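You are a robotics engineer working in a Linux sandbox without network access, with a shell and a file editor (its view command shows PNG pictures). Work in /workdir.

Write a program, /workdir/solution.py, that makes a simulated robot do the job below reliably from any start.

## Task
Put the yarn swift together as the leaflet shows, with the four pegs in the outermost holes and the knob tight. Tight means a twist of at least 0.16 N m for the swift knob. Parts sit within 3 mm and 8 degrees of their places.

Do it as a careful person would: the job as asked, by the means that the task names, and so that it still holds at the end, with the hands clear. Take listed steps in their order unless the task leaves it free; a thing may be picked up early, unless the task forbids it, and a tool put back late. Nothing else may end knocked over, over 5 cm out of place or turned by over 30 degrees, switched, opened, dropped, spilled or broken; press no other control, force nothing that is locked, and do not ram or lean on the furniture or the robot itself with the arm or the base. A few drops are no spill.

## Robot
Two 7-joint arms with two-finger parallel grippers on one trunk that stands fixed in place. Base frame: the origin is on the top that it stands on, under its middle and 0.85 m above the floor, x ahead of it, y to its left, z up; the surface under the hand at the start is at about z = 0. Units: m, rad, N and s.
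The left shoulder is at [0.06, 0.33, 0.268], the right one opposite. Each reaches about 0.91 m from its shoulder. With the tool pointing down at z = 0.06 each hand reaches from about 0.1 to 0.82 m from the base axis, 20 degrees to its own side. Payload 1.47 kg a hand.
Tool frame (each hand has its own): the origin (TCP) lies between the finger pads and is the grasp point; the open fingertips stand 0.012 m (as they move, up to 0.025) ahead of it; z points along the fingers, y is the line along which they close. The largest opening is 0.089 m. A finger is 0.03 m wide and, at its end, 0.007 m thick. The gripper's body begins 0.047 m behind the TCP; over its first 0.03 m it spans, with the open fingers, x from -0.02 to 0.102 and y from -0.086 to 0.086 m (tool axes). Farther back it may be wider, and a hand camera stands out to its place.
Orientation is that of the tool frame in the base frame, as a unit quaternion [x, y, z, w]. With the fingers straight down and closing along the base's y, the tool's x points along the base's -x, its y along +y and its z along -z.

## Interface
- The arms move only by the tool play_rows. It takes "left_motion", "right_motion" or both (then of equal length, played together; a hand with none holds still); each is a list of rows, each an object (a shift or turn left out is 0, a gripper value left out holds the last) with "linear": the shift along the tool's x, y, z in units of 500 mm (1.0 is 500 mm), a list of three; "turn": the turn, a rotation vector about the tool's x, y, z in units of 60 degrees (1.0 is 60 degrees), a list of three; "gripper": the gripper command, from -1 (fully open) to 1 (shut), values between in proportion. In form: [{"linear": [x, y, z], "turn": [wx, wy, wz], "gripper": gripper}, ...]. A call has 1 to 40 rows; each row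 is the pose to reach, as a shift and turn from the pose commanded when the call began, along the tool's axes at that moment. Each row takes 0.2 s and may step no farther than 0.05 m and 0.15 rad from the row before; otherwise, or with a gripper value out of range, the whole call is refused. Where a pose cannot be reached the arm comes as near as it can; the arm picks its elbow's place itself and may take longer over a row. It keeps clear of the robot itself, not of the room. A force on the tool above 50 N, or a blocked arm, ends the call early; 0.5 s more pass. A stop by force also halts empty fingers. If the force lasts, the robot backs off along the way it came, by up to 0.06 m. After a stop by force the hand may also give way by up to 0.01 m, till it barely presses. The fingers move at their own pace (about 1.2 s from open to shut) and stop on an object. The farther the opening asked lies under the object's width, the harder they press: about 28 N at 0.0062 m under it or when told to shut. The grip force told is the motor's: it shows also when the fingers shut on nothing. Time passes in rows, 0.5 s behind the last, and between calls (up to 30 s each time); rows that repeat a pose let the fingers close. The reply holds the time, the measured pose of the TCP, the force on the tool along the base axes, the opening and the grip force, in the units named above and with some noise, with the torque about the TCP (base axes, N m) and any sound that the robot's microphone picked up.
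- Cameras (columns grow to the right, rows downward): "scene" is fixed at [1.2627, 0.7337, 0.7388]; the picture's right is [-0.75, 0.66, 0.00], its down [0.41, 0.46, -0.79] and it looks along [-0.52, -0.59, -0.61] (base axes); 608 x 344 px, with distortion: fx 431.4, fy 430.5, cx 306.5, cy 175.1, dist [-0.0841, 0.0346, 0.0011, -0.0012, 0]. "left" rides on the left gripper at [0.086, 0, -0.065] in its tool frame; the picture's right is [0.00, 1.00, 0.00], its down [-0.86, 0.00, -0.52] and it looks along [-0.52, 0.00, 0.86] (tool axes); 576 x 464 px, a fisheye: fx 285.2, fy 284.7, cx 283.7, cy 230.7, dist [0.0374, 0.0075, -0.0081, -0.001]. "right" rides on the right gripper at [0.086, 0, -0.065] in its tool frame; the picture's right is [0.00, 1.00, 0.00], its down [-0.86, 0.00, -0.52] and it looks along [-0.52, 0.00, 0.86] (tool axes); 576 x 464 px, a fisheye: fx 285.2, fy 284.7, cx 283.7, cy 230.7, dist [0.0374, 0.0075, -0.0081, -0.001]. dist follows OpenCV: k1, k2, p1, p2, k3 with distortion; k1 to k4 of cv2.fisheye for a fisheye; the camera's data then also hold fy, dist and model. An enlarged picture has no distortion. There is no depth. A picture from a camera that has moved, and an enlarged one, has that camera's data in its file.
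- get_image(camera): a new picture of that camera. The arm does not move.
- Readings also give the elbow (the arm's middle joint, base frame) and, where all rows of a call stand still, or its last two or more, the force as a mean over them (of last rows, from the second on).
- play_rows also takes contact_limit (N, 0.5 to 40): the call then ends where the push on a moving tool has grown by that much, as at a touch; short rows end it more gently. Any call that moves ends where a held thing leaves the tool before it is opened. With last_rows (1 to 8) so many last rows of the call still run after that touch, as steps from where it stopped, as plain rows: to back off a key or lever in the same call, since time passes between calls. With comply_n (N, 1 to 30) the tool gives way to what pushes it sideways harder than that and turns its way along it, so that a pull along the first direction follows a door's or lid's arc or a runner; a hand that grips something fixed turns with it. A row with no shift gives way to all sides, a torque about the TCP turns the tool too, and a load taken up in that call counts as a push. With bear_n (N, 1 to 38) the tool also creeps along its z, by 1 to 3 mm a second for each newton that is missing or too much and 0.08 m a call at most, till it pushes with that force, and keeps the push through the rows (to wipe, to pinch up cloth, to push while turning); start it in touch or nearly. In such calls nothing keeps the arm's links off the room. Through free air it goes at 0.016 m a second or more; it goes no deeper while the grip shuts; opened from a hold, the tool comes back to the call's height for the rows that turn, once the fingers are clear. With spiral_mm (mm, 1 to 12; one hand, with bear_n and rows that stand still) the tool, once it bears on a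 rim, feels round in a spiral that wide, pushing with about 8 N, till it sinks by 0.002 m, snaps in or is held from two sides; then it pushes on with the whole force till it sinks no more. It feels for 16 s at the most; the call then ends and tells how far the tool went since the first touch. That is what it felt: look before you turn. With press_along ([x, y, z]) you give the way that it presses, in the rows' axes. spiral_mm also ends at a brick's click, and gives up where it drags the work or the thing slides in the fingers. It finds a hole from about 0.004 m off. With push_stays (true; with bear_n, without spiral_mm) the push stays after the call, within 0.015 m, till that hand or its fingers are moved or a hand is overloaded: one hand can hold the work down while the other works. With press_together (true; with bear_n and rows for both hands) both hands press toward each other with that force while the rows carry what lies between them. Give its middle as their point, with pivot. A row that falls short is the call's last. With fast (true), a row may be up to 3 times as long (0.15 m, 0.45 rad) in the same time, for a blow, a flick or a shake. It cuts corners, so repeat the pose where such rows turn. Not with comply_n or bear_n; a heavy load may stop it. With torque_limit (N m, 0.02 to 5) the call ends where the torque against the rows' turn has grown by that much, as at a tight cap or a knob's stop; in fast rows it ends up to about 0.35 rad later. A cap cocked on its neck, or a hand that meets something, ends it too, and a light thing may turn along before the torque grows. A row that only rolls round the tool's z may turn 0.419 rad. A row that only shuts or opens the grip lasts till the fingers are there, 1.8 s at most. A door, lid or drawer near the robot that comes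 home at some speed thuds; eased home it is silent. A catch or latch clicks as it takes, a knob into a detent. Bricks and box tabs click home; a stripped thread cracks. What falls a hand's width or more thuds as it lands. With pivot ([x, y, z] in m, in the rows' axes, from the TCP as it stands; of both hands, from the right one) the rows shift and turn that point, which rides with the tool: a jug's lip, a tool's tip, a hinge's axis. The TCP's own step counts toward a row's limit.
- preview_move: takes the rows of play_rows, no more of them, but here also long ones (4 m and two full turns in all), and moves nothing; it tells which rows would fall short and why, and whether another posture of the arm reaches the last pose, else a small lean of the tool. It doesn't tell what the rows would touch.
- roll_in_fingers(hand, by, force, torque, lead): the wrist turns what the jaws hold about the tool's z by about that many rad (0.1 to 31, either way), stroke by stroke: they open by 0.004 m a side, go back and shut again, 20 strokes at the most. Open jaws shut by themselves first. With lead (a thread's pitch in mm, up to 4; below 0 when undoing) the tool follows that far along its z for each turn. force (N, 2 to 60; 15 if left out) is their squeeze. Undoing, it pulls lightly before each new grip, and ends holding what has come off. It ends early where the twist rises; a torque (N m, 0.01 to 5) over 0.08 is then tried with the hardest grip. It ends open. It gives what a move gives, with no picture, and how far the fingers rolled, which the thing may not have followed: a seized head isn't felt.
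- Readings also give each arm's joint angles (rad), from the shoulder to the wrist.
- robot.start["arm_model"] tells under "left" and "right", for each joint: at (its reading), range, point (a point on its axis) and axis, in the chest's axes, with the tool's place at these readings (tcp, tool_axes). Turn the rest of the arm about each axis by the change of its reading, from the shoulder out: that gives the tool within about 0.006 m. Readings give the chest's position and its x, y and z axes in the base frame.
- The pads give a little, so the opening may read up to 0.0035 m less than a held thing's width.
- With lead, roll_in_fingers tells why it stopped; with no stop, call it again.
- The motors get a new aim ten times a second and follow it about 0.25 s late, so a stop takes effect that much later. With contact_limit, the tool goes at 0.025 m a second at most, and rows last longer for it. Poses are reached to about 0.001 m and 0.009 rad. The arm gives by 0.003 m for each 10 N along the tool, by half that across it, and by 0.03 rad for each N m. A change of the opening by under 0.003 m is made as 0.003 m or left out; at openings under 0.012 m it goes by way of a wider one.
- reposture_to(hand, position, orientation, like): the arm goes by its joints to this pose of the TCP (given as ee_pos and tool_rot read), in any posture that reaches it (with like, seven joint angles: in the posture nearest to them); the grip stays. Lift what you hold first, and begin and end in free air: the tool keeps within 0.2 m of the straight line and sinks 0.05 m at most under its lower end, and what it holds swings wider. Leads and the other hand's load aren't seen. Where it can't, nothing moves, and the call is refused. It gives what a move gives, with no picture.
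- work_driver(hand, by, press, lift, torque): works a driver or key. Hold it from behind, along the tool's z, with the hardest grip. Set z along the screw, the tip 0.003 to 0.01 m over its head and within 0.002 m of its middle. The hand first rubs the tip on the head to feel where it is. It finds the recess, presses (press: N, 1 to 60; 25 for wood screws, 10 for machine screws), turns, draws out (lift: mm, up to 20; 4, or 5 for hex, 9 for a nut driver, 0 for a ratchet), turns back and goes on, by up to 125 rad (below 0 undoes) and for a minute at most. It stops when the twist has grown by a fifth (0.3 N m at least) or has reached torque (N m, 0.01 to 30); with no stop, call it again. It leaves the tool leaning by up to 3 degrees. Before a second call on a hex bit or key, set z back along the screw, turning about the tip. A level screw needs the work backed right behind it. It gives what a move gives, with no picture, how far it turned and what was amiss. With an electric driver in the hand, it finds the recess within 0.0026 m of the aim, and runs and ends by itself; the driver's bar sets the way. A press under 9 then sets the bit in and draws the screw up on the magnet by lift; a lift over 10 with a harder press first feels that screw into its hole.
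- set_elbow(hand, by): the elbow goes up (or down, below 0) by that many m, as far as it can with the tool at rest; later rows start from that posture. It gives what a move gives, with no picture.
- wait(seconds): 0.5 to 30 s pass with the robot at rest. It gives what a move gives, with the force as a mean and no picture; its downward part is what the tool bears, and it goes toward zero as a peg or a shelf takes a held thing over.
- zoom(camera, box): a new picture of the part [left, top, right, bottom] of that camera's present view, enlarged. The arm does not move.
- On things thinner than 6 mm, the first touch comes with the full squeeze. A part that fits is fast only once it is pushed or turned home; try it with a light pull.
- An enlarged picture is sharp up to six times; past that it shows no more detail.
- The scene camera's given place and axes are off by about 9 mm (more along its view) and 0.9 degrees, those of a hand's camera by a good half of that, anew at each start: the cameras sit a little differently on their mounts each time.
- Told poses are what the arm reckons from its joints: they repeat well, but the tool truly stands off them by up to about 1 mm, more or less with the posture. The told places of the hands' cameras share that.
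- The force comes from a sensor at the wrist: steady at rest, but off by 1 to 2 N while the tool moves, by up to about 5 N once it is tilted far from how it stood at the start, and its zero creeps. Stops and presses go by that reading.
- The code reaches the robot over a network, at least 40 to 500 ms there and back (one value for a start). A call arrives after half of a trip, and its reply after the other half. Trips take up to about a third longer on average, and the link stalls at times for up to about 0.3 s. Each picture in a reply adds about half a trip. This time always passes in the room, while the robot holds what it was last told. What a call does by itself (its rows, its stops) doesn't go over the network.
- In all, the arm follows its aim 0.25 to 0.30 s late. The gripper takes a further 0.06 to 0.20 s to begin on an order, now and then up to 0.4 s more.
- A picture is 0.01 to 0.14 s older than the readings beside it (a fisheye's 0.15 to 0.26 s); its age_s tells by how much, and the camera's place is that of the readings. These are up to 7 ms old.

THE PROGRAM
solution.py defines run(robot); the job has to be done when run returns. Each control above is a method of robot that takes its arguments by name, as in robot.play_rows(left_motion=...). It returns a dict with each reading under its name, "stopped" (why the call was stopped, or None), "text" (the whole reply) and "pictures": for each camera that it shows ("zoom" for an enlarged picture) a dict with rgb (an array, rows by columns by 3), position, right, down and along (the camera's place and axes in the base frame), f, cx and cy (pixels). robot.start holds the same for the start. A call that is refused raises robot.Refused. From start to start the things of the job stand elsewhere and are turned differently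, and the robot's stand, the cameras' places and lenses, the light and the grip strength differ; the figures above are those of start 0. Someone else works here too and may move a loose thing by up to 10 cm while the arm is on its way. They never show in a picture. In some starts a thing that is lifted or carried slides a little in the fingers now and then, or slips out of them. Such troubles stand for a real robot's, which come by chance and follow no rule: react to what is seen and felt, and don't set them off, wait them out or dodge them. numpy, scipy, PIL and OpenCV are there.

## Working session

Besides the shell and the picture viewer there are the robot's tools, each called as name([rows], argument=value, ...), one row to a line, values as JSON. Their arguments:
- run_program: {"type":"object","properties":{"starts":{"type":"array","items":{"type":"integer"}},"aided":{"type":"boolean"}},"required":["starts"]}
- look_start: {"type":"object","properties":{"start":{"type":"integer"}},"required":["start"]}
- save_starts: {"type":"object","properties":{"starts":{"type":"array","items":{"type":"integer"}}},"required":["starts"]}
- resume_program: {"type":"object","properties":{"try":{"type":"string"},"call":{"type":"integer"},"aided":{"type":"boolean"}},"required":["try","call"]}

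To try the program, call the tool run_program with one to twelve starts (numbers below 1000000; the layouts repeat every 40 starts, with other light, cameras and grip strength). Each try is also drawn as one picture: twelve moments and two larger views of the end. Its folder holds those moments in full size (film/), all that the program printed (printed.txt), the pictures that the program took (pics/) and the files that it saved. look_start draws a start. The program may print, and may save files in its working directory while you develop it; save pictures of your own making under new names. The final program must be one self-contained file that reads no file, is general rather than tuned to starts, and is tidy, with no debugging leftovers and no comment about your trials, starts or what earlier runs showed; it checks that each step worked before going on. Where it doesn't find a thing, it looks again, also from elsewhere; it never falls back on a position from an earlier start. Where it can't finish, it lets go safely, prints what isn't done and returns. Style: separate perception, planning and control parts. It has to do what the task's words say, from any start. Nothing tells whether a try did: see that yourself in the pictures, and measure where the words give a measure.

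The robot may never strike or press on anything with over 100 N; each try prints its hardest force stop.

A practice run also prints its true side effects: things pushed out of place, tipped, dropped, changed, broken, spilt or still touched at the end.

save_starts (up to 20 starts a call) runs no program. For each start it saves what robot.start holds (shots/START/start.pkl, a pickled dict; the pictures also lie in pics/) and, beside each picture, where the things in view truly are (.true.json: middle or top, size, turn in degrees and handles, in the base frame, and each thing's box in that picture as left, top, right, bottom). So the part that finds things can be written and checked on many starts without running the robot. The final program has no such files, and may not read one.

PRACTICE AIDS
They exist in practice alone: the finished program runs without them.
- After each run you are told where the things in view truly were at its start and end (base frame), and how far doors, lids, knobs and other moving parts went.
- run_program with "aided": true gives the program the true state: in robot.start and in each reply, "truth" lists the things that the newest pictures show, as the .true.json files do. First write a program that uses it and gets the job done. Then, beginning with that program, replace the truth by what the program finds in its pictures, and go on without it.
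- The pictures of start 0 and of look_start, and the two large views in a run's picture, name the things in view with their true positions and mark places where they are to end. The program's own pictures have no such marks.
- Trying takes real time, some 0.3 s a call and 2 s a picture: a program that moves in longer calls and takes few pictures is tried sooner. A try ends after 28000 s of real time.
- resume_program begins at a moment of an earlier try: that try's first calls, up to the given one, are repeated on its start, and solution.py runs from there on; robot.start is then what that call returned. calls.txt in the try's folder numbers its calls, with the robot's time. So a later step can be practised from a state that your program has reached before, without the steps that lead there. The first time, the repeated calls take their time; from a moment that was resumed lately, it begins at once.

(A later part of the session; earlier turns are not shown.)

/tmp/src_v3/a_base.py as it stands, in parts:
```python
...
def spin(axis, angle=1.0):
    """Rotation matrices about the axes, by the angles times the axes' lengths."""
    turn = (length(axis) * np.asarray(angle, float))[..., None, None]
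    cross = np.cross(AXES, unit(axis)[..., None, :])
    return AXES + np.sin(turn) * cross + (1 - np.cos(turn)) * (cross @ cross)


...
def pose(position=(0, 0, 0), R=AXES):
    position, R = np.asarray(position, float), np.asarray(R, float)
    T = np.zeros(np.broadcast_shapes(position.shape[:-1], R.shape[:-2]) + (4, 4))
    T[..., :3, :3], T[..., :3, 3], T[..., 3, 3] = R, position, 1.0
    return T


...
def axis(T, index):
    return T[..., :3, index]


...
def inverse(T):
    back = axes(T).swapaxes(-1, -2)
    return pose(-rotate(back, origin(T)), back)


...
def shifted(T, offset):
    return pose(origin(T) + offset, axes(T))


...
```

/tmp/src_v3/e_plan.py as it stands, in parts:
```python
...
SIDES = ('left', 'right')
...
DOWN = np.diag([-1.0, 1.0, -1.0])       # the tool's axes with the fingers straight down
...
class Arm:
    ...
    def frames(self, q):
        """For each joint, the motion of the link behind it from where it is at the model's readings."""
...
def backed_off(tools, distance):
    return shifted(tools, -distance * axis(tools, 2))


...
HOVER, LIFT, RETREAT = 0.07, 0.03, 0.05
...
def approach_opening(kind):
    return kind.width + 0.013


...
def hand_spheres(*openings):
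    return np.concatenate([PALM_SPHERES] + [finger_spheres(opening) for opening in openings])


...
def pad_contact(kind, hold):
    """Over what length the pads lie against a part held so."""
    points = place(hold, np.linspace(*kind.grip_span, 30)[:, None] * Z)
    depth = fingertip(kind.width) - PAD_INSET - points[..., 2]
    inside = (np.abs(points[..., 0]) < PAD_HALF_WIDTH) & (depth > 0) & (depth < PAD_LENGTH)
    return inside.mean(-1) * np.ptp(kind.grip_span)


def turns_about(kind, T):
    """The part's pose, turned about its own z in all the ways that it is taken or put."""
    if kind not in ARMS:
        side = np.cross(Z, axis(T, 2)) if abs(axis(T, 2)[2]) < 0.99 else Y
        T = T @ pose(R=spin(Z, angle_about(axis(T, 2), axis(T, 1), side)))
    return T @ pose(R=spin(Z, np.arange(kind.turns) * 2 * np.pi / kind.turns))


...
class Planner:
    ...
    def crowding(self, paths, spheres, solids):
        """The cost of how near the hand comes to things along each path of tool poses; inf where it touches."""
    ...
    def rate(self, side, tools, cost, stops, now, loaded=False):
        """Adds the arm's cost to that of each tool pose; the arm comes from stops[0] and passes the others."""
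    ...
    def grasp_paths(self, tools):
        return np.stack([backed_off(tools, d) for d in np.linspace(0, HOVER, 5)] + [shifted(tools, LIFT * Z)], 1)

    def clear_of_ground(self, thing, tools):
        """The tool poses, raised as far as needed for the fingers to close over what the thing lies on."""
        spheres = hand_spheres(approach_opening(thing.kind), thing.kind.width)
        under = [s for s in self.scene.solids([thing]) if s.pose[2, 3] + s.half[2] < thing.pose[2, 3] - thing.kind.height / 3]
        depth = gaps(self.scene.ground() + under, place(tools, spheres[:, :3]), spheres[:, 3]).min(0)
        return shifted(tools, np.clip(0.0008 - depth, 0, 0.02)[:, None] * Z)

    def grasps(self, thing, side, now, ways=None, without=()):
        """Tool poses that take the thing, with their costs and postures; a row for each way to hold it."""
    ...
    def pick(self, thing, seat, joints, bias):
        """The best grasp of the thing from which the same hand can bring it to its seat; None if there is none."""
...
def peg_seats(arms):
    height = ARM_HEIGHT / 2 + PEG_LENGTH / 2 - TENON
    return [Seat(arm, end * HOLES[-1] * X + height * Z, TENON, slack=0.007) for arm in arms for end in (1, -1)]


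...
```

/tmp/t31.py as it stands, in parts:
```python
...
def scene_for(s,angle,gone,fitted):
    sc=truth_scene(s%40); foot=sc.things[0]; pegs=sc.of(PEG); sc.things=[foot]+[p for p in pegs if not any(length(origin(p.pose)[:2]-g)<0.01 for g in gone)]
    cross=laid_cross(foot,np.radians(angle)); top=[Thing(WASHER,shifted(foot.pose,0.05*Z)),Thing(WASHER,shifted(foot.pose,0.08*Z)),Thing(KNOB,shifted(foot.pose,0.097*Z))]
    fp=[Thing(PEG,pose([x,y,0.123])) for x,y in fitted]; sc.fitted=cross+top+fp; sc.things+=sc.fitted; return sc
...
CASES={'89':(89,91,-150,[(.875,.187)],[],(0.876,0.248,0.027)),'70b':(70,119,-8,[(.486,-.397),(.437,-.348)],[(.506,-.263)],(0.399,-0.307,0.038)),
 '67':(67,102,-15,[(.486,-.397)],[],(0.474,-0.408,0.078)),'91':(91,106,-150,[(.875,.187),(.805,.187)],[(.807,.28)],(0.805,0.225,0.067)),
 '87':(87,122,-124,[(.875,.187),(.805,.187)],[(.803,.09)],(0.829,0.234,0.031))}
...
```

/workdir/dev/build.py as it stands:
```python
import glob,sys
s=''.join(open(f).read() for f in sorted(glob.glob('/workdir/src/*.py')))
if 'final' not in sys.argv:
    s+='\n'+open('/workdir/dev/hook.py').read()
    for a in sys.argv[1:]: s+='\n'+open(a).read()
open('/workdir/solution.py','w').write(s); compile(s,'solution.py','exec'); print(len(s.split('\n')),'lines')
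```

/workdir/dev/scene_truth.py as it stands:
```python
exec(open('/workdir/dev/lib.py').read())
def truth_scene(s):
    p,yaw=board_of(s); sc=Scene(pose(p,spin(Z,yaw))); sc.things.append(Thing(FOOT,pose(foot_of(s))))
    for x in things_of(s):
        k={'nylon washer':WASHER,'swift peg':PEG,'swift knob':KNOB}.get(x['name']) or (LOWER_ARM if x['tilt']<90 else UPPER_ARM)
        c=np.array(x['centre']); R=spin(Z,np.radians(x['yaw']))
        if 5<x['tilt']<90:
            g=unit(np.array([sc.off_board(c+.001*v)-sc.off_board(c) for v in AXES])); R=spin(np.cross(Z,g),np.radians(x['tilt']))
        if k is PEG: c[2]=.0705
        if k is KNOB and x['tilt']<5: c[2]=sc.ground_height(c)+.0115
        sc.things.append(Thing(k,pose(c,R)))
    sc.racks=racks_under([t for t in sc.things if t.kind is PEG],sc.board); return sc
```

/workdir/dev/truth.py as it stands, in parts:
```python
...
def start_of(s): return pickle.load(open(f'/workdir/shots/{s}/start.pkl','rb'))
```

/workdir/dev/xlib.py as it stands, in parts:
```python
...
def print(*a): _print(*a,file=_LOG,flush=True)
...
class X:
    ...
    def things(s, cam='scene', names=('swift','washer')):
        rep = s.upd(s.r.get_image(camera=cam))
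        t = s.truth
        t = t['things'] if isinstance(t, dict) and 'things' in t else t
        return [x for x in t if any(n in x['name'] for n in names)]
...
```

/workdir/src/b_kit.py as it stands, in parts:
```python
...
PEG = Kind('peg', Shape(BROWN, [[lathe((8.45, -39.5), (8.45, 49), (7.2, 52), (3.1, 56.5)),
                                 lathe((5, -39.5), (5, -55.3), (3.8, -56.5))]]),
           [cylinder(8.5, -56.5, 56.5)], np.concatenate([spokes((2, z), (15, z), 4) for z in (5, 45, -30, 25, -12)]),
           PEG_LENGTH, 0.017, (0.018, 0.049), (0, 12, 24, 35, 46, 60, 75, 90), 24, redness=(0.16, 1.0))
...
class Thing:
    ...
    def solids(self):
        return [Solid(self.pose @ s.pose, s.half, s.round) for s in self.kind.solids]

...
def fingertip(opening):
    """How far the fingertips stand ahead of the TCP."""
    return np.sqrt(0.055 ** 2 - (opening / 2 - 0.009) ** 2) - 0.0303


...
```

```bash
cd /workdir && sed -n 150,660p src/e_plan.py
```

```text
def hand_spheres(*openings):
    return np.concatenate([PALM_SPHERES] + [finger_spheres(opening) for opening in openings])


def part_spheres(kind, hold):
    """Spheres that cover a held part, in the tool frame."""
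    half = kind.solids[0].half
    radius = half.min()
    centres = lattice(*[np.linspace(radius - h, h - radius, int(np.ceil(1.2 * (h - radius) / radius)) + 1) for h in half])
    return np.column_stack([place(hold, centres), np.full(len(centres), radius)])


def holds(kind):
    """The ways to hold a part, as its poses in the tool frame; the fingertips end above its underside."""
    out, tip = [], fingertip(kind.width)
    for lean in np.radians(sorted({*kind.leans, *np.negative(kind.leans)}, key=abs)):
        R, low_side = spin(Y, lean) @ DOWN, -np.sign(lean)
        if kind is PEG:
            out.append(inverse(pose(0.033 * Z - R @ [0, 0, tip - 0.006 - 0.01 * np.cos(lean)], R)))
            continue
        height = kind.grip_span[0] - (R @ [0.0145 * low_side, 0, tip])[2]
        for off_centre in [0.0] if kind in ARMS else mm(0, 4, 8) * low_side if lean else mm(0, 6, -6):
            out.append(inverse(pose(height * Z - level(R @ [off_centre, 0, tip - 0.006]), R)))
    from_below = [hold @ FLIP for hold in out if kind is KNOB and axis(hold, 2)[2] < -0.6]
    return np.array(out + from_below)


def pinched(hold):
    """The hold as closing pads make it: in their middle, with the part's y along theirs."""
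    up = unit(axis(hold, 2) * [1, 0, 1])
    return pose(origin(hold) * [1, 0, 1], np.column_stack([np.cross(Y, up), Y, up]))


def seating_tool(kind, seat, hold, near):
    """The tool pose, turned like `near`, that has the held part on its seat."""
    turn = angle_about(axis(seat.pose, 2), axis(seat.pose, 1), axis(near @ hold, 1))
    return seat.pose @ pose(R=spin(Z, np.round(turn / np.pi) * np.pi if kind in ARMS else turn)) @ inverse(hold)


def following(tool, kind, before, after):
    """The tool pose, moved as a part has moved."""
    R = axes(after) @ axes(before).T if kind in ARMS else swing(axis(before, 2), axis(after, 2))
    return pose(origin(after), R) @ shifted(tool, -origin(before))


def pad_contact(kind, hold):
    """Over what length the pads lie against a part held so."""
    points = place(hold, np.linspace(*kind.grip_span, 30)[:, None] * Z)
    depth = fingertip(kind.width) - PAD_INSET - points[..., 2]
    inside = (np.abs(points[..., 0]) < PAD_HALF_WIDTH) & (depth > 0) & (depth < PAD_LENGTH)
    return inside.mean(-1) * np.ptp(kind.grip_span)


def turns_about(kind, T):
    """The part's pose, turned about its own z in all the ways that it is taken or put."""
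    if kind not in ARMS:
        side = np.cross(Z, axis(T, 2)) if abs(axis(T, 2)[2]) < 0.99 else Y
        T = T @ pose(R=spin(Z, angle_about(axis(T, 2), axis(T, 1), side)))
    return T @ pose(R=spin(Z, np.arange(kind.turns) * 2 * np.pi / kind.turns))


@dataclass(eq=False)
class Seat:
    """Where a part belongs: a point on another thing, reached straight down from `depth` above it."""
    base: Thing
    offset: np.ndarray              # the part's middle in the frame of the base
    depth: float
    short: float = 0.0015           # how far above its place the fingers let it go
    angle: float = 0.0              # the bearing of its x
    across: Thing = None            # an arm that it has to cross at right angles
    slack: float = 0.004            # by how much it may stop above that and still sink home by itself
    tilt: float = 0.0               # about its y
    shallow: bool = False           # so that its height alone does not tell whether it is on

    @property
    def pose(self):
        angle = bearing(axis(self.across.pose, 0)) + np.pi / 2 if self.across else self.angle
        return pose(origin(self.base.pose @ pose(self.offset)), spin(Z, angle) @ spin(Y, self.tilt))

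    def bears(self, thing):
        offset = origin(thing.pose) - origin(self.pose)
        return length(level(offset)) < 0.004 and offset[2] < 0.004 and angle_between(axis(thing.pose, 2), Z) < 0.12

    def landmarks(self):
        """Points of the base by which a picture tells where the seat is."""
        if self.base.kind not in ARMS:
            return place(self.base.pose, np.concatenate([ring(0.058, 0.013, 24), ring(0.019, HUB_TOP, 12)]))
        hole = self.offset * X + ARM_HEIGHT / 2 * Z
        return place(self.base.pose, hole + np.concatenate([ring(radius, 0.0, 12) for radius in (0.006, 0.016, 0.035)]))


@dataclass
class Reach:
    """A tool pose for one hand, and the posture in which the arm comes to it."""
    side: str
    tool: np.ndarray
    posture: np.ndarray
    cost: float = 0.0


@dataclass
class Route:
    """A way to a tool pose: straight to the first stop, by the joints to the others, and straight on to the end."""
    cost: float
    postures: np.ndarray
    stops: tuple = ()


class Planner:
    def __init__(self, start, scene):
        self.arms = {side: Arm(start, side) for side in SIDES}
        self.scene = scene
        self.shunned = {side: [] for side in SIDES}     # postures that have not worked
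        self.trunk = [column(np.zeros(3), 0.04, 0.0, 0.7)]
        self.trunk += [column(arm.shoulder, 0.066, 0.0, 0.33) for arm in self.arms.values()]
        self.neighbour = {side: column(self.arms[OTHER[side]].shoulder, 0.09, 0.2, 0.6) for side in SIDES}

    def supposing(self, things):
        """A planner for the same table with these things on it."""
        other = copy.copy(self)
        other.scene = Scene(self.scene.board, self.scene.racks, list(things))
        return other

    def exposure(self, side, centres, radii, ceiling):
        """How far the spheres dip below the ceiling away from the board, where nothing is known of the table."""
        away = np.minimum(self.scene.off_board(centres) - 0.09, length(level(centres - self.arms[side].shoulder)) - 0.15)
        return np.minimum(np.clip(away + radii, 0, 0.1), np.clip(ceiling - centres[..., 2] + radii, 0, 0.1)).max(-1) / 0.1

    def body_gap(self, side, centres, radii):
        """How near the forearm and hand come to the trunk, to both upper arms and to the table."""
        carrier = self.arms[side].carrier
        near, far = np.sum(carrier == 1), len(carrier) - 5
        outer, outer_radii = centres[..., far:, :], radii[far:]
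        own = sphere_gap(outer, outer_radii, centres[..., :near, :], radii[:near])
        trunk = gaps([*self.trunk, self.neighbour[side]], centres[..., near:, :], radii[near:]).min(0)
        table = (centres[..., near:len(carrier), 2] - radii[near:len(carrier)]).min(-1) - 0.1
        return np.minimum(np.minimum(own, trunk), table + 0.04)

    def nearest(self, side, tools, near):
        """For each tool pose, the posture nearest to the given one, and how far it is."""
        index, q, *_ = self.arms[side].postures(tools)
        return least_of_each(index, np.abs(q - np.broadcast_to(near, (len(tools), 7))[index]).max(1), q, len(tools))

    def easiest(self, side, tools, now, loaded):
        """For each tool pose, the easiest posture and its cost. A loaded hand had better not turn its wrist over."""
        arm = self.arms[side]
        solutions = arm.postures(tools)
        index, q, lean, stretch = (values[np.abs(solutions[1][:, 2]) < 1.9] for values in solutions)
        centres, radii = arm.spheres(q, COARSE_HAND)
        gap = self.body_gap(side, centres, radii)
        crowding = self.neighbour[side].distance(centres) - radii
        cost = (((lean - ELBOW_OUT) / 0.45) ** 2 + 3 * shortfall(np.minimum(q - arm.low, arm.high - q).min(1), 0.35) ** 2
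                + 2 * (np.maximum(stretch - 0.61, 0) / 0.03) ** 2 + 3 * (np.abs(q[:, 4]) > 1.75)
                + 6 * shortfall(gap, 0.05) ** 2 + 6 * shortfall(crowding.min(1), 0.06) ** 2
                + 3 * self.exposure(side, centres, radii, 0.3) + 8 * loaded * (np.abs(q[:, 4] - now[4]) > 2))
        for failed in self.shunned[side]:
            cost += 8 * shortfall(np.abs(q - failed).max(1), 0.7)
        return least_of_each(index, np.where(gap > 0.005, cost, np.inf), q, len(tools))

    def crowding(self, paths, spheres, solids):
        """The cost of how near the hand comes to things along each path of tool poses; inf where it touches."""
        cost, middle = np.full(len(paths), np.inf), origin(paths).mean((0, 1))
        live = gaps(self.scene.ground(), place(paths[:, 0], spheres[:, :3]), spheres[:, 3]).min(0) > 0
        centres = place(paths[live], spheres[:, :3])
        room = gaps([s for s in solids if s.distance(middle) < 0.22], centres, spheres[:, 3], 0.0015).min(-1)
        cost[live] = np.where(room > 0, (0.008 / (np.abs(room) + 0.004)) ** 2, np.inf).sum(0)
        return cost

    def rate(self, side, tools, cost, stops, now, loaded=False):
        """Adds the arm's cost to that of each tool pose; the arm comes from stops[0] and passes the others."""
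        cost, postures = cost.copy(), np.zeros((len(tools), 7))
        live = np.flatnonzero(np.isfinite(cost))
        if len(live):
            q, strain = self.easiest(side, tools[live], now, loaded)
            cost[live] += strain
            live, q = live[np.isfinite(strain)], q[np.isfinite(strain)]
        for stop in stops[::-1] if len(live) else ():
            postures[live], change = self.nearest(side, stop[live], q)
            cost[live] += np.where(change < 0.9, change, np.inf)
        return cost + 0.25 * np.abs(postures - now).max(1), postures

    def grasp_paths(self, tools):
        return np.stack([backed_off(tools, d) for d in np.linspace(0, HOVER, 5)] + [shifted(tools, LIFT * Z)], 1)

    def clear_of_ground(self, thing, tools):
        """The tool poses, raised as far as needed for the fingers to close over what the thing lies on."""
        spheres = hand_spheres(approach_opening(thing.kind), thing.kind.width)
        under = [s for s in self.scene.solids([thing]) if s.pose[2, 3] + s.half[2] < thing.pose[2, 3] - thing.kind.height / 3]
        depth = gaps(self.scene.ground() + under, place(tools, spheres[:, :3]), spheres[:, 3]).min(0)
        return shifted(tools, np.clip(0.0008 - depth, 0, 0.02)[:, None] * Z)

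    def grasps(self, thing, side, now, ways=None, without=()):
        """Tool poses that take the thing, with their costs and postures; a row for each way to hold it."""
        kind, solids = thing.kind, self.scene.solids([thing, *without])
        ways = holds(kind) if ways is None else ways
        frames = turns_about(kind, thing.pose)
        tools = (frames[None] @ inverse(ways)[:, None]).reshape(-1, 4, 4)
        spheres = hand_spheres(approach_opening(kind), kind.width)
        tools = self.clear_of_ground(thing, tools)
        contact = pad_contact(kind, inverse(tools) @ thing.pose)
        cost = np.where(contact > 0.0025, 0.008 / (contact + 1e-6), np.inf) + 1.5 * angle_between(axis(tools, 2), -Z)
        live = np.isfinite(cost) & (axis(tools, 2)[:, 2] < -0.3)
        cost[~live] = np.inf
        if live.any():
            eyes = origin(backed_off(tools[live], HOVER) @ pose(EYE))
            cost[live] += self.crowding(self.grasp_paths(tools[live]), spheres, solids)
            cost[live] += 3 * blocked_sight(solids, eyes, origin(thing.pose)) ** 2
        cost, postures = self.rate(side, tools, cost, [backed_off(tools, HOVER), shifted(tools, LIFT * Z)], now)
        return [x.reshape(len(ways), len(frames), *x.shape[1:]) for x in (tools, cost, postures)]

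    def best_grasps(self, thing, joints, bias, count):
        """The easiest few grasps of the thing by either hand: their tool poses and costs."""
        rated = {side: self.grasps(thing, side, joints[side]) for side in SIDES}
        tools = np.concatenate([rated[side][0].reshape(-1, 4, 4) for side in SIDES])
        cost = np.concatenate([rated[side][1].ravel() + bias[side] for side in SIDES])
        best = np.argsort(cost)[:min(count, np.isfinite(cost).sum())]
        return tools[best], cost[best]

    def placings(self, thing, seat, side, now, ways, loaded=False):
        """Tool poses that set the held thing on its seat, with their costs and postures; a row for each hold."""
        kind = thing.kind
        frames = turns_about(kind, shifted(seat.pose, seat.short * Z))
        tools = (frames[None] @ inverse(ways)[:, None]).reshape(-1, 4, 4)
        lean = angle_between(axis(tools, 2), -Z)
        above = shifted(tools, (seat.depth + 0.02) * Z)
        paths = np.stack([tools, shifted(tools, seat.depth / 2 * Z), above, backed_off(tools, RETREAT / 2),
                          backed_off(tools, RETREAT)], 1)
        cost = self.crowding(paths, hand_spheres(release_opening(kind)), self.scene.solids([thing])) + 1.5 * lean
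        cost, postures = self.rate(side, tools, cost, [above, backed_off(tools, RETREAT)], now, loaded)
        return [x.reshape(len(ways), len(frames), *x.shape[1:]) for x in (tools, cost, postures)]

    def pick(self, thing, seat, joints, bias):
        """The best grasp of the thing from which the same hand can bring it to its seat; None if there is none."""
        best = None
        for side in sorted(bias, key=bias.get):
            if best is not None and best.cost < bias[side] + 3:
                break
            tools, cost, postures = self.grasps(thing, side, joints[side])
            usable = np.isfinite(cost).any(1)
            if usable.any():
                onward = self.placings(thing, seat, side, joints[side], holds(thing.kind)[usable])[1]
                cost[usable] += onward.min(1)[:, None] + bias[side]
                best = min(filter(None, [best, cheapest(side, tools, cost, postures)]), key=lambda r: r.cost, default=None)
        return best

    def screwing_grasp(self, knob, joints, bias):
        """An upright grasp of the knob that leaves the wrist room to turn."""
        options = []
        for side in SIDES:
            tools, cost, postures = self.grasps(Thing(KNOB, pose(origin(knob.pose))), side, joints[side], holds(KNOB)[:1], [knob])
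            options.append(cheapest(side, tools, cost + bias[side] + 0.3 * np.abs(postures[..., 6]), postures))
        return min(filter(None, options), key=lambda reach: reach.cost, default=None)

    def turning_grasp(self, angle, joints, bias):
        """A tool pose astride an arm of the cross, from which the hand can lead it round by the angle."""
        arms, options = [part for part in self.scene.cross() if part.kind in ARMS], []
        for arm, end, side in itertools.product(arms, (0.11, -0.11), SIDES):
            pieces = turned_about(arm.pose @ pose(end * X), origin(arm.pose), [0, angle / 2, angle])
            (tools, cost, postures), *later = (self.grasps(Thing(arm.kind, T), side, joints[side], None, arms) for T in pieces)
            cost = cost + bias[side] + sum(np.where(np.abs(q - postures).max(-1) < 1.2, c, np.inf) for _, c, q in later)
            options.append(cheapest(side, tools, cost, postures))
        return min(filter(None, options), key=lambda reach: reach.cost, default=None)
< truncated lines 264-273 >
...nt, avoid=(), subject=None):
        """The best tool pose for looking down on the target, from another side than the places to avoid."""
        yaw, tilt, across, up = np.radians(lattice(np.arange(0, 360, 30), [0, 15, 30], [-22, 0, 22], [0, 22])).T
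        R = spin(Z, yaw) @ spin(Y, tilt) @ DOWN
        sight = rotate(R @ axes(mount), unit(np.stack([np.tan(across), -np.tan(up), np.ones_like(up)], -1)))
        eyes = target - distance * sight
        tools = pose(eyes - R @ origin(mount), R)
        solids, spheres = self.scene.solids(), hand_spheres(FULL_OPENING)
        room = gaps(solids + self.scene.ground(), place(tools, spheres[:, :3]), spheres[:, 3]).min(0)
        cost = np.where(room > 0.025, 6 * angle_between(sight, -Z) ** 2, np.inf)
        if subject:
            cost += 8 * blocked_sight(self.scene.solids([subject, *self.scene.of(FOOT)]), eyes, target)
        for eye in avoid:
            cost += 8 * shortfall(angle_between(eyes - target, eye - target), 0.6)
        return cheapest(side, tools, *self.rate(side, tools, cost, [tools], now))

    def raised(self, reach, height):
        """The tool brought up to the height, and in toward the shoulder as far as the arm's length needs."""
        if reach.tool[2, 3] >= height:
            return reach
        inward = unit(level(self.arms[reach.side].shoulder - origin(reach.tool)))
        tools = shifted(at_height(reach.tool, height), mm(0, 15, 30, 60, 100, 150)[:, None] * inward)
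        postures, change = self.nearest(reach.side, tools, reach.posture)
        best = np.argmin(change + 0.25 * np.arange(len(tools)))
        return Reach(reach.side, tools[best], postures[best]) if change[best] < 1.6 else reach

    def advanced(self, reach, distance):
        """The tool taken ahead, away from the robot's body, if the arm gets there."""
        tool = shifted(reach.tool, distance * X)
        (posture,), (change,) = self.nearest(reach.side, tool[None], reach.posture)
        return Reach(reach.side, tool, posture) if change < 1.6 else reach

    def path_cost(self, side, postures, spheres, solids, wanted, tools=None):
        """The risk of going through these postures; with tools, the hand follows those poses exactly."""
        centres, radii = self.arms[side].spheres(postures, spheres)
        if tools is not None:
            centres[:, -len(spheres):] = place(tools, spheres[:, :3])
        moving = len(self.arms[side].carrier) - 5
        room = gaps(solids + self.scene.ground(), centres[:, moving:], radii[moving:]).min(0)
        room = room - min(room[0], room[-1], 0) * (tools is not None)
        body = self.body_gap(side, centres, radii)
        body = body.min() - min(body[0], 0)
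        return (10 * shortfall(room.min(), wanted) + 10 * shortfall(body, 0.02)
                + COLLISION * (room.min() < -0.001 or body < -0.015) + 3 * self.exposure(side, centres, radii, 0.32).mean())

    def straight(self, start, goal, spheres, solids, wanted):
        """The route along the straight line."""
        postures = np.linspace(start.posture, goal.posture, 10)
        tools = between(start.tool, goal.tool, len(postures))
        return Route(self.path_cost(goal.side, postures, spheres, solids, wanted, tools), postures)

    def by_stops(self, start, stops, goal, spheres, solids):
        """The route through these stops; the higher and the longer, the more it costs."""
        first, last = (self.straight(a, b, spheres, solids, 0.003) for a, b in ((start, stops[0]), (stops[-1], goal)))
        swings = np.concatenate([np.linspace(a.posture, b.posture, 8 + int(8 * np.abs(b.posture - a.posture).max()))
                                 for a, b in itertools.pairwise(stops)])
        cost = self.path_cost(goal.side, swings, spheres, solids, 0.03) + 0.3 * (first.cost + last.cost)
        way = np.concatenate([first.postures, swings, last.postures])
        return Route(cost + 2.5 * (stops[0].tool[2, 3] + stops[-1].tool[2, 3]) + 0.5 * (len(stops) - 2), way, stops)

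    def route(self, start, goal, spheres, without=()):
        """The safest way from one reach to another: straight, over some height, or well ahead of the robot's body."""
        solids = self.scene.solids(without)
        arches = [(self.raised(start, height), self.raised(goal, height)) for height in mm(0, 170, 210, 250, 300, 360)]
        found = [self.by_stops(start, stops, goal, spheres, solids) for stops in arches]
        if length(origin(goal.tool) - origin(start.tool)) < 0.15 and np.abs(goal.posture - start.posture).max() < 0.6:
            found.append(self.straight(start, goal, spheres, solids, 0.008))
        if min(route.cost for route in found) > 4:
            for (up, over), distance in itertools.product(arches[1:4], (0.08, 0.16)):
                stops = up, self.advanced(up, distance), self.advanced(over, distance), over
                found.append(self.by_stops(start, stops, goal, spheres, solids))
        return min(found, key=lambda route: route.cost)

    def sidestep(self, start, spheres, without):
        """A level step out from under whatever keeps the hand's load from rising; None if there is none."""
        solids, tool = self.scene.solids(without), start.tool
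        tools = shifted(tool, np.concatenate([ring(radius, 0.0, 12) for radius in (0.03, 0.06, 0.09, 0.13)]))
        paths = np.array([np.concatenate([between(tool, T, 6), between(T, shifted(T, 0.1 * Z), 8)]) for T in tools])
        room = gaps(solids, place(paths, spheres[:, :3]), spheres[:, 3]).min(0)
        cost = 10 * shortfall(room[:, 1:].min(1), 0.015) + 10 * length(origin(tools) - origin(tool))
        postures, change = self.nearest(start.side, tools, start.posture)
        return cheapest(start.side, tools, np.where((room[:, 1:].min(1) > 0) & (change < 1), cost, np.inf), postures)

    def lookout(self, reach, thing, seat, lens, spheres, avoid):
        """A place over the seat, near the reach and away from those to avoid, from which the camera sees the seat.

        The lens is a view in the tool frame that has the gripper and its load masked.
        """
        steps = mm(0, 12, -12, 25, -25, 50, -50, 75, -75)
        offsets = lattice(steps, steps, seat.depth + mm(14, 35)) @ spin(Z, bearing(axis(reach.tool, 1))).T
        ways = shifted(reach.tool, offsets[:, None] - np.linspace(0, 1, 4)[:, None] * level(offsets)[:, None])
        tools = ways[:, 0]
        room = gaps(self.scene.solids([thing]) + self.trunk, place(ways, spheres[:, :3]), spheres[:, 3]).min((0, 2))
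        shown = lens.sees(place(inverse(tools), seat.landmarks())).mean(1)
        postures, change = self.nearest(reach.side, tools, reach.posture)
        cost = 6 * shortfall(room, 0.01) + 8 * shortfall(shown, 0.8) + change + 25 * length(offsets)
        for place_before in avoid:
            cost += 4 * shortfall(length(origin(tools) - place_before), 0.04)
        return cheapest(reach.side, tools, np.where((change < 1.2) & (room > 0), cost, np.inf), postures)

    def arm_gap(self, side, postures, spheres, other_postures, leeway=0.07):
        """For each posture of the other arm, how near this arm comes to it; its shoulder gets some leeway."""
        other = self.arms[OTHER[side]]
        centres, radii = self.arms[side].spheres(postures[::2], spheres)
        others, other_radii = other.spheres(other_postures, COARSE_HAND)
        allowance = leeway * (np.arange(len(other_radii)) < np.sum(other.carrier == 1) - 1)
        return sphere_gap(centres.reshape(-1, 3), np.tile(radii, len(centres)), others, other_radii - allowance)

    def parking(self, side, now, other_postures, other_spheres):
        """A high posture before the arm's own shoulder, turned outward as far as the other arm's work needs."""
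        arm = self.arms[side]
        out, yaw = np.radians(lattice(np.arange(0, 101, 20), np.arange(0, 360, 45))).T
        tools = pose(level(arm.shoulder) + 0.33 * heading(arm.outward * out) + 0.37 * Z, spin(Z, yaw) @ DOWN)
        cost, postures = self.rate(side, tools, 1.5 * out, [tools], now)
        room = self.arm_gap(OTHER[side], other_postures, other_spheres, postures)
        return cheapest(side, tools, cost + 20 * shortfall(room, 0.12), postures)


def cheapest(side, tools, cost, postures):
    best = np.unravel_index(np.argmin(cost), cost.shape)
    return Reach(side, tools[best], postures[best], cost[best]) if np.isfinite(cost[best]) else None


# ======================================================================================
# Planning: the places of the parts
# ======================================================================================

def spindle_seat(foot, kind, underside, **more):
    """The seat of a part that goes over the spindle till its underside is that high above the foot's sole."""
    return Seat(foot, (underside + kind.height / 2) * Z, SPINDLE_TOP - underside, **more)


def lower_arm_seat(foot, angle):
    return spindle_seat(foot, LOWER_ARM, CROSS_BOTTOM, angle=angle)


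def upper_arm_seat(foot, lower):
    """The fingers meet the lower arm when the notches are half way into each other; from there it sinks by itself."""
    return spindle_seat(foot, UPPER_ARM, CROSS_BOTTOM, short=ARM_HEIGHT / 2 + 0.0005, across=lower)


def knob_seat(foot):
    return spindle_seat(foot, KNOB, SPINDLE_TOP - KNOB_SEAT, short=-0.003, slack=0.0065, shallow=True)


def peg_seats(arms):
    height = ARM_HEIGHT / 2 + PEG_LENGTH / 2 - TENON
    return [Seat(arm, end * HOLES[-1] * X + height * Z, TENON, slack=0.007) for arm in arms for end in (1, -1)]


def round_about(tool, radius, count):
    """Tool poses on a level ring round this one."""
    across = spin(Z, bearing(axis(tool, 1)) + np.pi / 2)
    return [shifted(tool, across @ spot) for spot in ring(radius, 0.0, count)]


def turned_about(tool, point, angles):
    """The tool pose, turned by each of the angles about the upright through the point."""
    return [pose(point, spin(Z, angle)) @ shifted(tool, -point) for angle in angles]


def laid_cross(foot, angle):
    lower = Thing(LOWER_ARM, lower_arm_seat(foot, angle).pose)
    return [lower, Thing(UPPER_ARM, upper_arm_seat(foot, lower).pose)]


def cross_angle(planner, foot, arms, later, joints, bias):
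    """The bearing for the lower arm that leaves the most room for the arms, their holes and the parts taken later."""
    angles = np.radians(np.arange(0, 180, 7.5))
    crosses = [laid_cross(foot, angle) for angle in angles]
    others = planner.scene.solids([foot, *arms]) + planner.trunk
    spheres = np.array([np.concatenate([part_spheres(arm.kind, arm.pose) for arm in cross]) for cross in crosses])
    total = 60 * shortfall(gaps(others, spheres[..., :3], spheres[..., 3]).min(0), 0.035) ** 2
    shaft = Solid(arms[1].pose, arms[1].solids()[0].half + Z)   # the upper arm has to come up past the lower one
    lower = spheres[:, :spheres.shape[1] // 2]
    total += 100 * shortfall(gaps([shaft], lower[..., :3], lower[..., 3]).min(0), 0.025) ** 2
    for thing in [arms[1], *later]:
        tools, cost = planner.best_grasps(thing, joints, bias, 40)
        paths, hand = planner.grasp_paths(tools), hand_spheres(approach_opening(thing.kind))
        for i, cross in enumerate(crosses if len(cost) else ()):
            solids = [solid for arm in cross if arm.kind is not thing.kind for solid in arm.solids()]
            hindrance = np.min(cost + planner.crowding(paths, hand, solids)) - cost.min()
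            total[i] += min(hindrance, 6 if thing.kind in (WASHER, KNOB) else 30)
    bare = planner.supposing(thing for thing in planner.scene.things if thing not in arms)

    def strain(i):
        steps = [(LOWER_ARM, lower_arm_seat(foot, angles[i])), (UPPER_ARM, upper_arm_seat(foot, crosses[i][0]))]
        steps += [(PEG, seat) for seat in peg_seats(crosses[i])]
        return sum(min(40, *(bare.placings(Thing(kind, seat.pose), seat, side, joints[side], holds(kind)[:7:3])[1].min() + bias[side]
                             for side in SIDES)) for kind, seat in steps)

    return angles[min(np.argsort(total)[:6], key=lambda i: total[i] + 0.5 * strain(i))]


def free_spots(scene, thing, count):
    """Points on the board, near the thing, that have room round them; the best first."""
    spots = scene.spots(0.02, -0.025)
    low, high = (gaps(scene.solids([thing]), spots[:, None] + height * Z, 0.0).min(0) for height in (0.012, 0.07))
    cost = 20 * shortfall(low, 0.06) ** 2 + 20 * shortfall(high, 0.14) ** 2 + 3 * length(spots - origin(thing.pose))
    cost, best = np.where(low > 0.022, cost, np.inf), []
    while len(best) < count and np.isfinite(cost.min()):
        best.append(spots[cost.argmin()])
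        cost[length(spots - best[-1]) < 0.1] = np.inf
    return best


def spare_seat(planner, thing, seat, joints, bias, to_come=()):
    """A free place on the board where the thing can be set down on its way to its seat; None if there is none.

    A knob that lies on its head is laid on its side there if it can be. The place keeps away from things to come.
    """
    others = [other for other in planner.scene.things if other is not thing]
    rests, options = [(thing.kind.height / 2, 0.0, 0.0)], []
    if thing.kind is KNOB and axis(thing.pose, 2)[2] < -0.5:
        rests = [(KNOB_HEIGHT / 2, np.pi, 0.0)] + [(0.018, -1.7, angle) for angle in np.arange(8) * np.pi / 4]
    for spot in free_spots(planner.supposing([*others, *to_come]).scene, thing, 3):
        for height, tilt, angle in rests:
            spare = Seat(Thing(HOLE, pose(spot)), height * Z, 0.0, 0.0005, angle, tilt=tilt)
            moved, there = Thing(thing.kind, spare.pose), planner.pick(thing, spare, joints, bias)
            if there:
                onward = planner.supposing([moved, *others]).pick(moved, seat, joints, bias)
                options.append((there.cost + (onward.cost if onward else 100), spare))
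    return min(options, key=lambda option: option[0])[1] if options else None


def freeing_turn(planner, thing, seat, joints, bias):
    """The least turn of the cross that lets a hand get at the thing; None if there is none."""
    cross, (foot,) = planner.scene.cross(), planner.scene.of(FOOT)
    others = [other for other in planner.scene.things if other not in cross]
    solids = planner.scene.solids([*planner.scene.fitted, foot]) + planner.trunk
    for angle in np.radians([12, -12, 22, -22, 32, -32, 45, -45]) if cross else ():
        sweep = [turned_about(part.pose, origin(foot.pose), np.linspace(0, angle, 9)) for part in cross]
        spheres = np.concatenate([part_spheres(part.kind, T) for part, poses in zip(cross, sweep) for T in poses[1:]])
        turned = planner.supposing(others + [Thing(part.kind, poses[-1]) for part, poses in zip(cross, sweep)])
        if gaps(solids, spheres[:, :3], spheres[:, 3]).min() < 0.012:
            continue
        if len(turned.best_grasps(thing, joints, bias, 1)[1]) if thing.kind is KNOB else turned.pick(thing, seat, joints, bias):
            return angle
    return None
```

```bash
cd /workdir && cat /tmp/t31.py; sed -n 1,100p src/b_kit.py
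```

```text
exec(open('/workdir/dev/show.py').read().split("if __name__")[0]); exec(open('/workdir/dev/scene_truth.py').read().split('\n',1)[1])
def scene_for(s,angle,gone,fitted):
    sc=truth_scene(s%40); foot=sc.things[0]; pegs=sc.of(PEG); sc.things=[foot]+[p for p in pegs if not any(length(origin(p.pose)[:2]-g)<0.01 for g in gone)]
    cross=laid_cross(foot,np.radians(angle)); top=[Thing(WASHER,shifted(foot.pose,0.05*Z)),Thing(WASHER,shifted(foot.pose,0.08*Z)),Thing(KNOB,shifted(foot.pose,0.097*Z))]
    fp=[Thing(PEG,pose([x,y,0.123])) for x,y in fitted]; sc.fitted=cross+top+fp; sc.things+=sc.fitted; return sc
def overviews(s,first,n=4):
    d,F=load_run('028_start%d'%s); fs=[f for f in sorted(glob.glob(d+'/pics/*.png')) if not f.split('/')[-1].startswith('000')]
    byidx={f['views'][0]['index']:f['views'][0] for f in F}; out=[]
    for k in range(first-1,len(fs)-1):
        if 'zoom' not in fs[k] and k+2 in byidx and 'zoom' in fs[k+1]:
            v=byidx[k+2]; w=View(load_pic(fs[k][:-4]),v['pose']); w.hide([place(v['tool'],h) for h in gripper_hulls(v['opening'])]); out.append(w)
            if len(out)==n: break
    return out
CASES={'89':(89,91,-150,[(.875,.187)],[],(0.876,0.248,0.027)),'70b':(70,119,-8,[(.486,-.397),(.437,-.348)],[(.506,-.263)],(0.399,-0.307,0.038)),
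 '67':(67,102,-15,[(.486,-.397)],[],(0.474,-0.408,0.078)),'91':(91,106,-150,[(.875,.187),(.805,.187)],[(.807,.28)],(0.805,0.225,0.067)),
 '87':(87,122,-124,[(.875,.187),(.805,.187)],[(.803,.09)],(0.829,0.234,0.031))}
if __name__=='__main__':
    R={}
    for name,(s,p,a,gone,fitted,true) in CASES.items():
        sc=scene_for(s,a,gone,fitted); V=overviews(s,p)
        for i in range(len(V)-1):
            t0=time.time(); T=find_fallen_peg(V[i:i+2],sc)
            ang=np.degrees(angle_between(origin(V[i].pose)-true,origin(V[i+1].pose)-true))
            print(name,i,'apart %.0f'%ang,'dist',[round(float(length(origin(v.pose)-true)),2) for v in V[i:i+2]],None if T is None else ((origin(T)-true)*1000,'tilt %.0f'%np.degrees(angle_between(axis(T,2),Z)),'%.0f'%np.degrees(bearing(axis(T,2)))),'%.1fs'%(time.time()-t0))
            if T is not None and length(origin(T)-true)<0.004: R[name]=T
    pickle.dump(R,open('/tmp/fallen.pkl','wb'))


# ======================================================================================
# The kit and the gripper: dimensions and shapes
# ======================================================================================

BOARD_SIZE = np.array([0.66, 0.25, 0.009])
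RACK_HEIGHT, RACK_WIDTH, RACK_OVERHANG = 0.022, 0.04, 0.025
HUB_TOP, SPINDLE_TOP = 0.045, 0.098             # above the foot's sole
WASHER_HEIGHT, ARM_HEIGHT, KNOB_HEIGHT = 0.010, 0.020, 0.023
CROSS_BOTTOM = HUB_TOP + WASHER_HEIGHT
HOLES = np.array([0.110, 0.145, 0.180])         # from an arm's middle, on both sides
PEG_LENGTH, TENON = 0.113, 0.017
KNOB_SEAT = 0.0045                              # how far the knob sinks on the spindle before the thread
THREAD_LEAD = 1.25                              # mm

FULL_OPENING = 0.0889
PAD_HALF_WIDTH, PAD_INSET, PAD_LENGTH = 0.014, 0.002, 0.037
EYE = np.array([0.086, 0.0, -0.065])            # the hand's camera, in the tool frame

# Weights on log red, green and blue under which a material stands out from its surroundings.
WHITE, BROWN, WOOD = (1.0, -2.0, 2.0), (3.0, -5.3, 2.0), (0.5, 1.5, -1.0)
BLACK, TEAL = (-0.3, -0.4, -0.3), (-2.0, 2.0, 0.0)


def mm(*values):
    return np.array(values[0] if len(values) == 1 else values, float) / 1000


def lathe(*profile, count=48):
    """A convex body of revolution from (radius, height) pairs in mm."""
    return np.concatenate([ring(*mm(pair), count) for pair in profile])


def straight_edge(a, b, outward, face=(0, 0, 0), count=8):
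    """Rows of point, tangent, direction out of the material, and normal of the face that shows the edge."""
    points = a + (b - a) * (np.arange(count)[:, None] + 0.5) / count
    return np.stack(np.broadcast_arrays(points, unit(b - a), np.array(outward, float), np.array(face, float)), 1)


def hole_edge(centre, radius, face, count=20):
    spokes = ring(1.0, 0.0, count)
    return np.stack(np.broadcast_arrays(centre + radius * spokes, np.cross(Z, spokes), -spokes, face), 1)


@dataclass(eq=False)
class Shape:
    """How a thing looks: its tone, groups of convex bodies that each give one outline, fixed edges, and telling marks."""
    tone: tuple
    bodies: list = field(default_factory=list)
    edges: np.ndarray = field(default_factory=lambda: np.zeros((0, 4, 3)))
    marks: np.ndarray = field(default_factory=lambda: np.zeros((0, 4, 3)))


@dataclass(eq=False)
class Solid:
    """A box, or a cylinder about its z, that takes up room."""
    pose: np.ndarray
    half: np.ndarray
    round: bool = False

    def distance(self, points, margin=0.0):
        """Signed distance to the points, with the solid widened (not heightened) by the margin."""
        x, y, z = np.moveaxis(np.abs((points - origin(self.pose)) @ axes(self.pose)), -1, 0)
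        x, y = (np.hypot(x, y), -1.0) if self.round else (x, y)
        x, y, z = x - self.half[0] - margin, y - self.half[1] - margin, z - self.half[2]
        outside = np.sqrt(np.maximum(x, 0) ** 2 + np.maximum(y, 0) ** 2 + np.maximum(z, 0) ** 2)
        return outside + np.minimum(np.maximum(np.maximum(x, y), z), 0)

    def hull(self):
        if self.round:
            return place(self.pose, np.concatenate([ring(self.half[0], s * self.half[2], 16) for s in (1, -1)]))
        along = np.linspace(-1, 1, 21)
        return place(self.pose, lattice(along, [-1, 1], [-1, 1]) * self.half)


def cylinder(radius, bottom, top):
    return Solid(pose(mm(0, 0, (bottom + top) / 2)), mm(radius, radius, (top - bottom) / 2), True)


@dataclass(eq=False)
class Kind:
    """A kind of part. Its frame has z up as the part sits in the finished swift."""
    name: str
    shape: Shape
    solids: list
    probes: np.ndarray              # pairs of points, one on the part and one beside it
    height: float
    width: float = 0.0              # between the pads
    grip_span: tuple = (0, 0)       # the heights between which the pads can hold it
    leans: tuple = (0,)             # degrees by which the tool may lean from its axis, either way
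    turns: int = 1                  # from how many sides round its z it is taken
    turn_doubt: float = 0.0         # how loosely a guess knows its turn about z; 0 where that does not show
    redness: tuple = (-1.0, 1.0)    # the range of log red over green on it


def spokes(inner, outer, count=12):
    return np.stack([lathe(inner, count=count), lathe(outer, count=count)], 1)
```

```bash
cd /workdir && sed -n 128,150p src/e_plan.py; cat /tmp/t7.py | head -30; python3 -c "
import pickle,numpy as np
np.set_printoptions(precision=3,suppress=True)
R=pickle.load(open('/tmp/fallen.pkl','rb'))
for k,T in R.items(): print(k,T[:3,3],T[:3,2])"; grep -h "swift peg" runs/028_start89/*.txt | head -3 | cut -c1-600; ls runs/028_start89
```

```text
def backed_off(tools, distance):
    return shifted(tools, -distance * axis(tools, 2))


# ======================================================================================
# Planning: grasps, placings, viewpoints and routes
# ======================================================================================

COARSE_HAND = np.concatenate([PALM_SPHERES[21:], mm([[0, 35, -20, 35], [0, -35, -20, 35], [0, 0, 5, 25]])])
HOVER, LIFT, RETREAT = 0.07, 0.03, 0.05
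RISKY, COLLISION = 25, 100      # the costs of routes


def approach_opening(kind):
    return kind.width + 0.013


def release_opening(kind):
    return kind.width + 0.008


exec(open('/workdir/dev/scene_truth.py').read())
import sys
for s in map(int,sys.argv[1:]):
    st=start_of(s); sc=truth_scene(s); P=Planner(st,sc); J={h:np.array(st[h+'_joint angles']) for h in SIDES}; bias={'left':0,'right':3} if s not in B else {'left':3,'right':0}
    foot=sc.things[0]; of=lambda k:[t for t in sc.things if t.kind is k]; arms=of(LOWER_ARM)+of(UPPER_ARM); W=sorted(of(WASHER),key=lambda t:length(origin(t.pose)-origin(foot.pose)))
    t0=time.time(); a=cross_angle(P,foot,arms,W[1:]+of(KNOB)+of(PEG),J,bias); print(s,'angle',np.degrees(a),time.time()-t0)
    def do(t,g,b=bias,keep=False):
        t0=time.time(); r=P.pick(t,g,J,b)
        if r is None: print(t.kind.name,origin(t.pose),'NONE'); t.pose=g.pose; return
        hold=inverse(r.tool)@t.pose; S=np.concatenate([hand_spheres(t.kind.width),part_spheres(t.kind,hold)]); start=Reach(r.side,shifted(r.tool,LIFT*Z),r.posture)
        p=P.put(t,g,start,hold,S); t1=time.time()
        w=p and P.route(start,Reach(r.side,shifted(p.tool,(g.depth+0.02)*Z),p.posture),S,[t])
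        d=lambda T:'yaw %4.0f tilt %3.0f'%(np.degrees(bearing(-axis(T,0))),np.degrees(np.arcsin(axis(T,0)[2])))
        print('%-8s'%t.kind.name[-8:],origin(t.pose)[:2],r.side,'%.1f'%r.cost,d(r.tool),'->',p and (d(p.tool),'%.1f'%p.cost),'%.1fs'%(t1-t0), w and ('route %.1f'%w.cost,[round(float(x.tool[2,3]),2) for x in w.stops]),'%.1fs'%(time.time()-t1))
        if not keep: t.pose=g.pose
    do(W[0],spindle_seat(foot,WASHER,HUB_TOP))
    for t,g in ((arms[0],lower_arm_seat(foot,a)),(arms[1],upper_arm_seat(foot,arms[0]))):
        if s in B: do(t,g,{'left':0,'right':30},True)
        do(t,g)
    if len(sys.argv)>3: continue
    do(W[1],spindle_seat(foot,WASHER,.075)); do(of(KNOB)[0],spindle_seat(foot,KNOB,SPINDLE_TOP-KNOB_SEAT))
    G=peg_seats(arms); S=P.arms['left'].shoulder
    for t,g in zip(sorted(of(PEG),key=lambda t:length(origin(t.pose)-S)),sorted(G,key=lambda g:length(origin(g.pose)-S))): do(t,g)
89 [0.876 0.247 0.027] [-0.006  0.985 -0.175]
67 [ 0.474 -0.409  0.078] [-0.263 -0.209  0.942]
91 [0.804 0.225 0.064] [0.005 0.753 0.658]
87 [0.829 0.234 0.03 ] [ 0.343  0.889 -0.304]
calls.txt
film
film.png
fits.pkl
log.txt
pics
printed.txt
solution.py
```

```bash
cd /workdir && python3 dev/build.py >/dev/null && cat dev/scene_truth.py | head -5 | cut -c1-250; cat > /tmp/t32.py <<'E'
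exec(open('/tmp/t31.py').read().split("if __name__")[0])
R=pickle.load(open('/tmp/fallen.pkl','rb')); R['70b']=None
for name,T in R.items():
    if T is None: continue
    s,p,a,gone,fitted,true=CASES[name]
    st=start_of(s%40); sc=scene_for(s,a,gone,fitted); P=Planner(st,sc); J={h:np.array(st[h+'_joint angles']) for h in SIDES}; bias={'left':0,'right':0}
    peg=Thing(PEG,T); sc.things.append(peg); arms=[t for t in sc.things if t.kind in ARMS]
    for side in SIDES:
        tools,cost,q=P.grasps(peg,side,J[side]); print(name,side,'min per hold',cost.min(1).round(1))
    print([ (lambda r:r and round(float(r.cost),1))(P.pick(peg,g,J,bias)) for g in peg_seats(arms)])
E
python3 /tmp/t32.py
```

```text
exec(open('/workdir/dev/lib.py').read())
def truth_scene(s):
    p,yaw=board_of(s); sc=Scene(pose(p,spin(Z,yaw))); sc.things.append(Thing(FOOT,pose(foot_of(s))))
    for x in things_of(s):
        k={'nylon washer':WASHER,'swift peg':PEG,'swift knob':KNOB}.get(x['name']) or (LOWER_ARM if x['tilt']<90 else UPPER_ARM)Traceback (most recent call last):
  File "/tmp/t32.py", line 1, in <module>
    exec(open('/tmp/t31.py').read().split("if __name__")[0])
    ~~~~^^^^^^^^^^^^^^^^^^^^^^^^^^^^^^^^^^^^^^^^^^^^^^^^^^^^
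  File "<string>", line 1
    exec(open('/workdir/dev/show.py').read().split("
                                                   ^
SyntaxError: unterminated string literal (detected at line 1)
```

```bash
cd /workdir && sed -i '1s/.*/exec(open("\/tmp\/t31.py").read().split("\\nif __name__")[0])/' /tmp/t32.py && python3 /tmp/t32.py
```

```text
89 left min per hold [inf inf inf inf inf inf inf inf inf inf inf inf inf inf inf]
89 right min per hold [inf inf inf inf inf inf inf inf inf inf inf inf inf inf inf]
[None, None, None, None]
67 left min per hold [inf inf inf inf inf inf inf 4.2 5.5 inf 4.5 inf inf inf inf]
67 right min per hold [1.7 1.4 1.7 1.6 1.3 1.3 1.8 1.7 2.1 2.5 2.4 4.4 4.2 6.4 6.5]
[2.4, 3.3, 4.0, 2.5]
91 left min per hold [inf inf inf inf inf inf inf inf inf inf inf inf inf inf inf]
91 right min per hold [inf inf inf inf inf inf inf inf inf inf inf inf inf inf inf]
[None, None, None, None]
87 left min per hold [inf inf inf inf inf inf inf inf inf inf inf inf inf inf inf]
87 right min per hold [inf inf inf inf inf inf inf inf inf inf inf inf inf inf inf]
[None, None, None, None]
```

```bash
cd /workdir && cat > /tmp/t33.py <<'E'
exec(open("/tmp/t31.py").read().split("\nif __name__")[0])
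R=pickle.load(open('/tmp/fallen.pkl','rb'))
def ways_for(zs,leans):
    out=[];tip=fingertip(PEG.width)
    for z in zs:
        for lean in np.radians(leans):
            Rr=spin(Y,lean)@DOWN; out.append(inverse(pose(z*Z-Rr@[0,0,tip-0.006-0.01*abs(np.cos(lean))],Rr)))
    return np.array(out)
PEG.grip_span=(-0.036,0.049)
leans=[-135,-120,-105,-90,-75,-60,-46,-35,-24,0,24,35,46,60,75,90,105,120,135]
for name in ('89','91','87'):
    T=R[name]; s,p,a,gone,fitted,true=CASES[name]
    st=start_of(s%40); sc=scene_for(s,a,gone,fitted); P=Planner(st,sc); J={h:np.array(st[h+'_joint angles']) for h in SIDES}
    thing=Thing(PEG,T); sc.things.append(thing); kind=PEG; side='left'
    for z in (0.033,0.005,-0.022):
        ways=ways_for([z],leans); solids=sc.solids([thing]); frames=turns_about(kind,thing.pose)
        tools=(frames[None]@inverse(ways)[:,None]).reshape(-1,4,4); spheres=hand_spheres(approach_opening(kind),kind.width)
        tools=P.clear_of_ground(thing,tools); contact=pad_contact(kind,inverse(tools)@thing.pose)
        live=(contact>0.0025)&(axis(tools,2)[:,2]<-0.3)
        cr=np.full(len(tools),np.inf); cr[live]=P.crowding(P.grasp_paths(tools[live]),spheres,solids)
        c0,_=P.rate(side,tools,np.where(live,0.,np.inf),[tools],J[side])
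        c1,_=P.rate(side,tools,np.where(live,0.,np.inf),[backed_off(tools,HOVER),shifted(tools,LIFT*Z)],J[side])
        both=np.isfinite(cr+c1)
        print(name,z,'live',live.sum(),'uncrowded',np.isfinite(cr).sum(),'reach',np.isfinite(c0).sum(),'reach+stops',np.isfinite(c1).sum(),'both',both.sum(),[(leans[i//24],round(float((cr+c1)[i]),1)) for i in np.flatnonzero(both)][:8])
E
python3 /tmp/t33.py
```

```text
89 0.033 live 122 uncrowded 24 reach 18 reach+stops 18 both 0 []
89 0.005 live 133 uncrowded 47 reach 23 reach+stops 23 both 0 []
89 -0.022 live 134 uncrowded 6 reach 24 reach+stops 24 both 0 []
91 0.033 live 220 uncrowded 0 reach 84 reach+stops 84 both 0 []
91 0.005 live 220 uncrowded 51 reach 82 reach+stops 82 both 0 []
91 -0.022 live 217 uncrowded 17 reach 73 reach+stops 73 both 3 [(-75, 7.1), (-60, 5.9), (75, 7.1)]
87 0.033 live 111 uncrowded 30 reach 26 reach+stops 26 both 2 [(-120, 4.0), (120, 4.6)]
87 0.005 live 123 uncrowded 57 reach 35 reach+stops 35 both 11 [(-120, 3.9), (-120, 4.1), (-105, 2.5), (-105, 4.5), (105, 3.1), (105, 5.0), (120, 2.7), (120, 4.0)]
87 -0.022 live 121 uncrowded 2 reach 35 reach+stops 35 both 0 []
```

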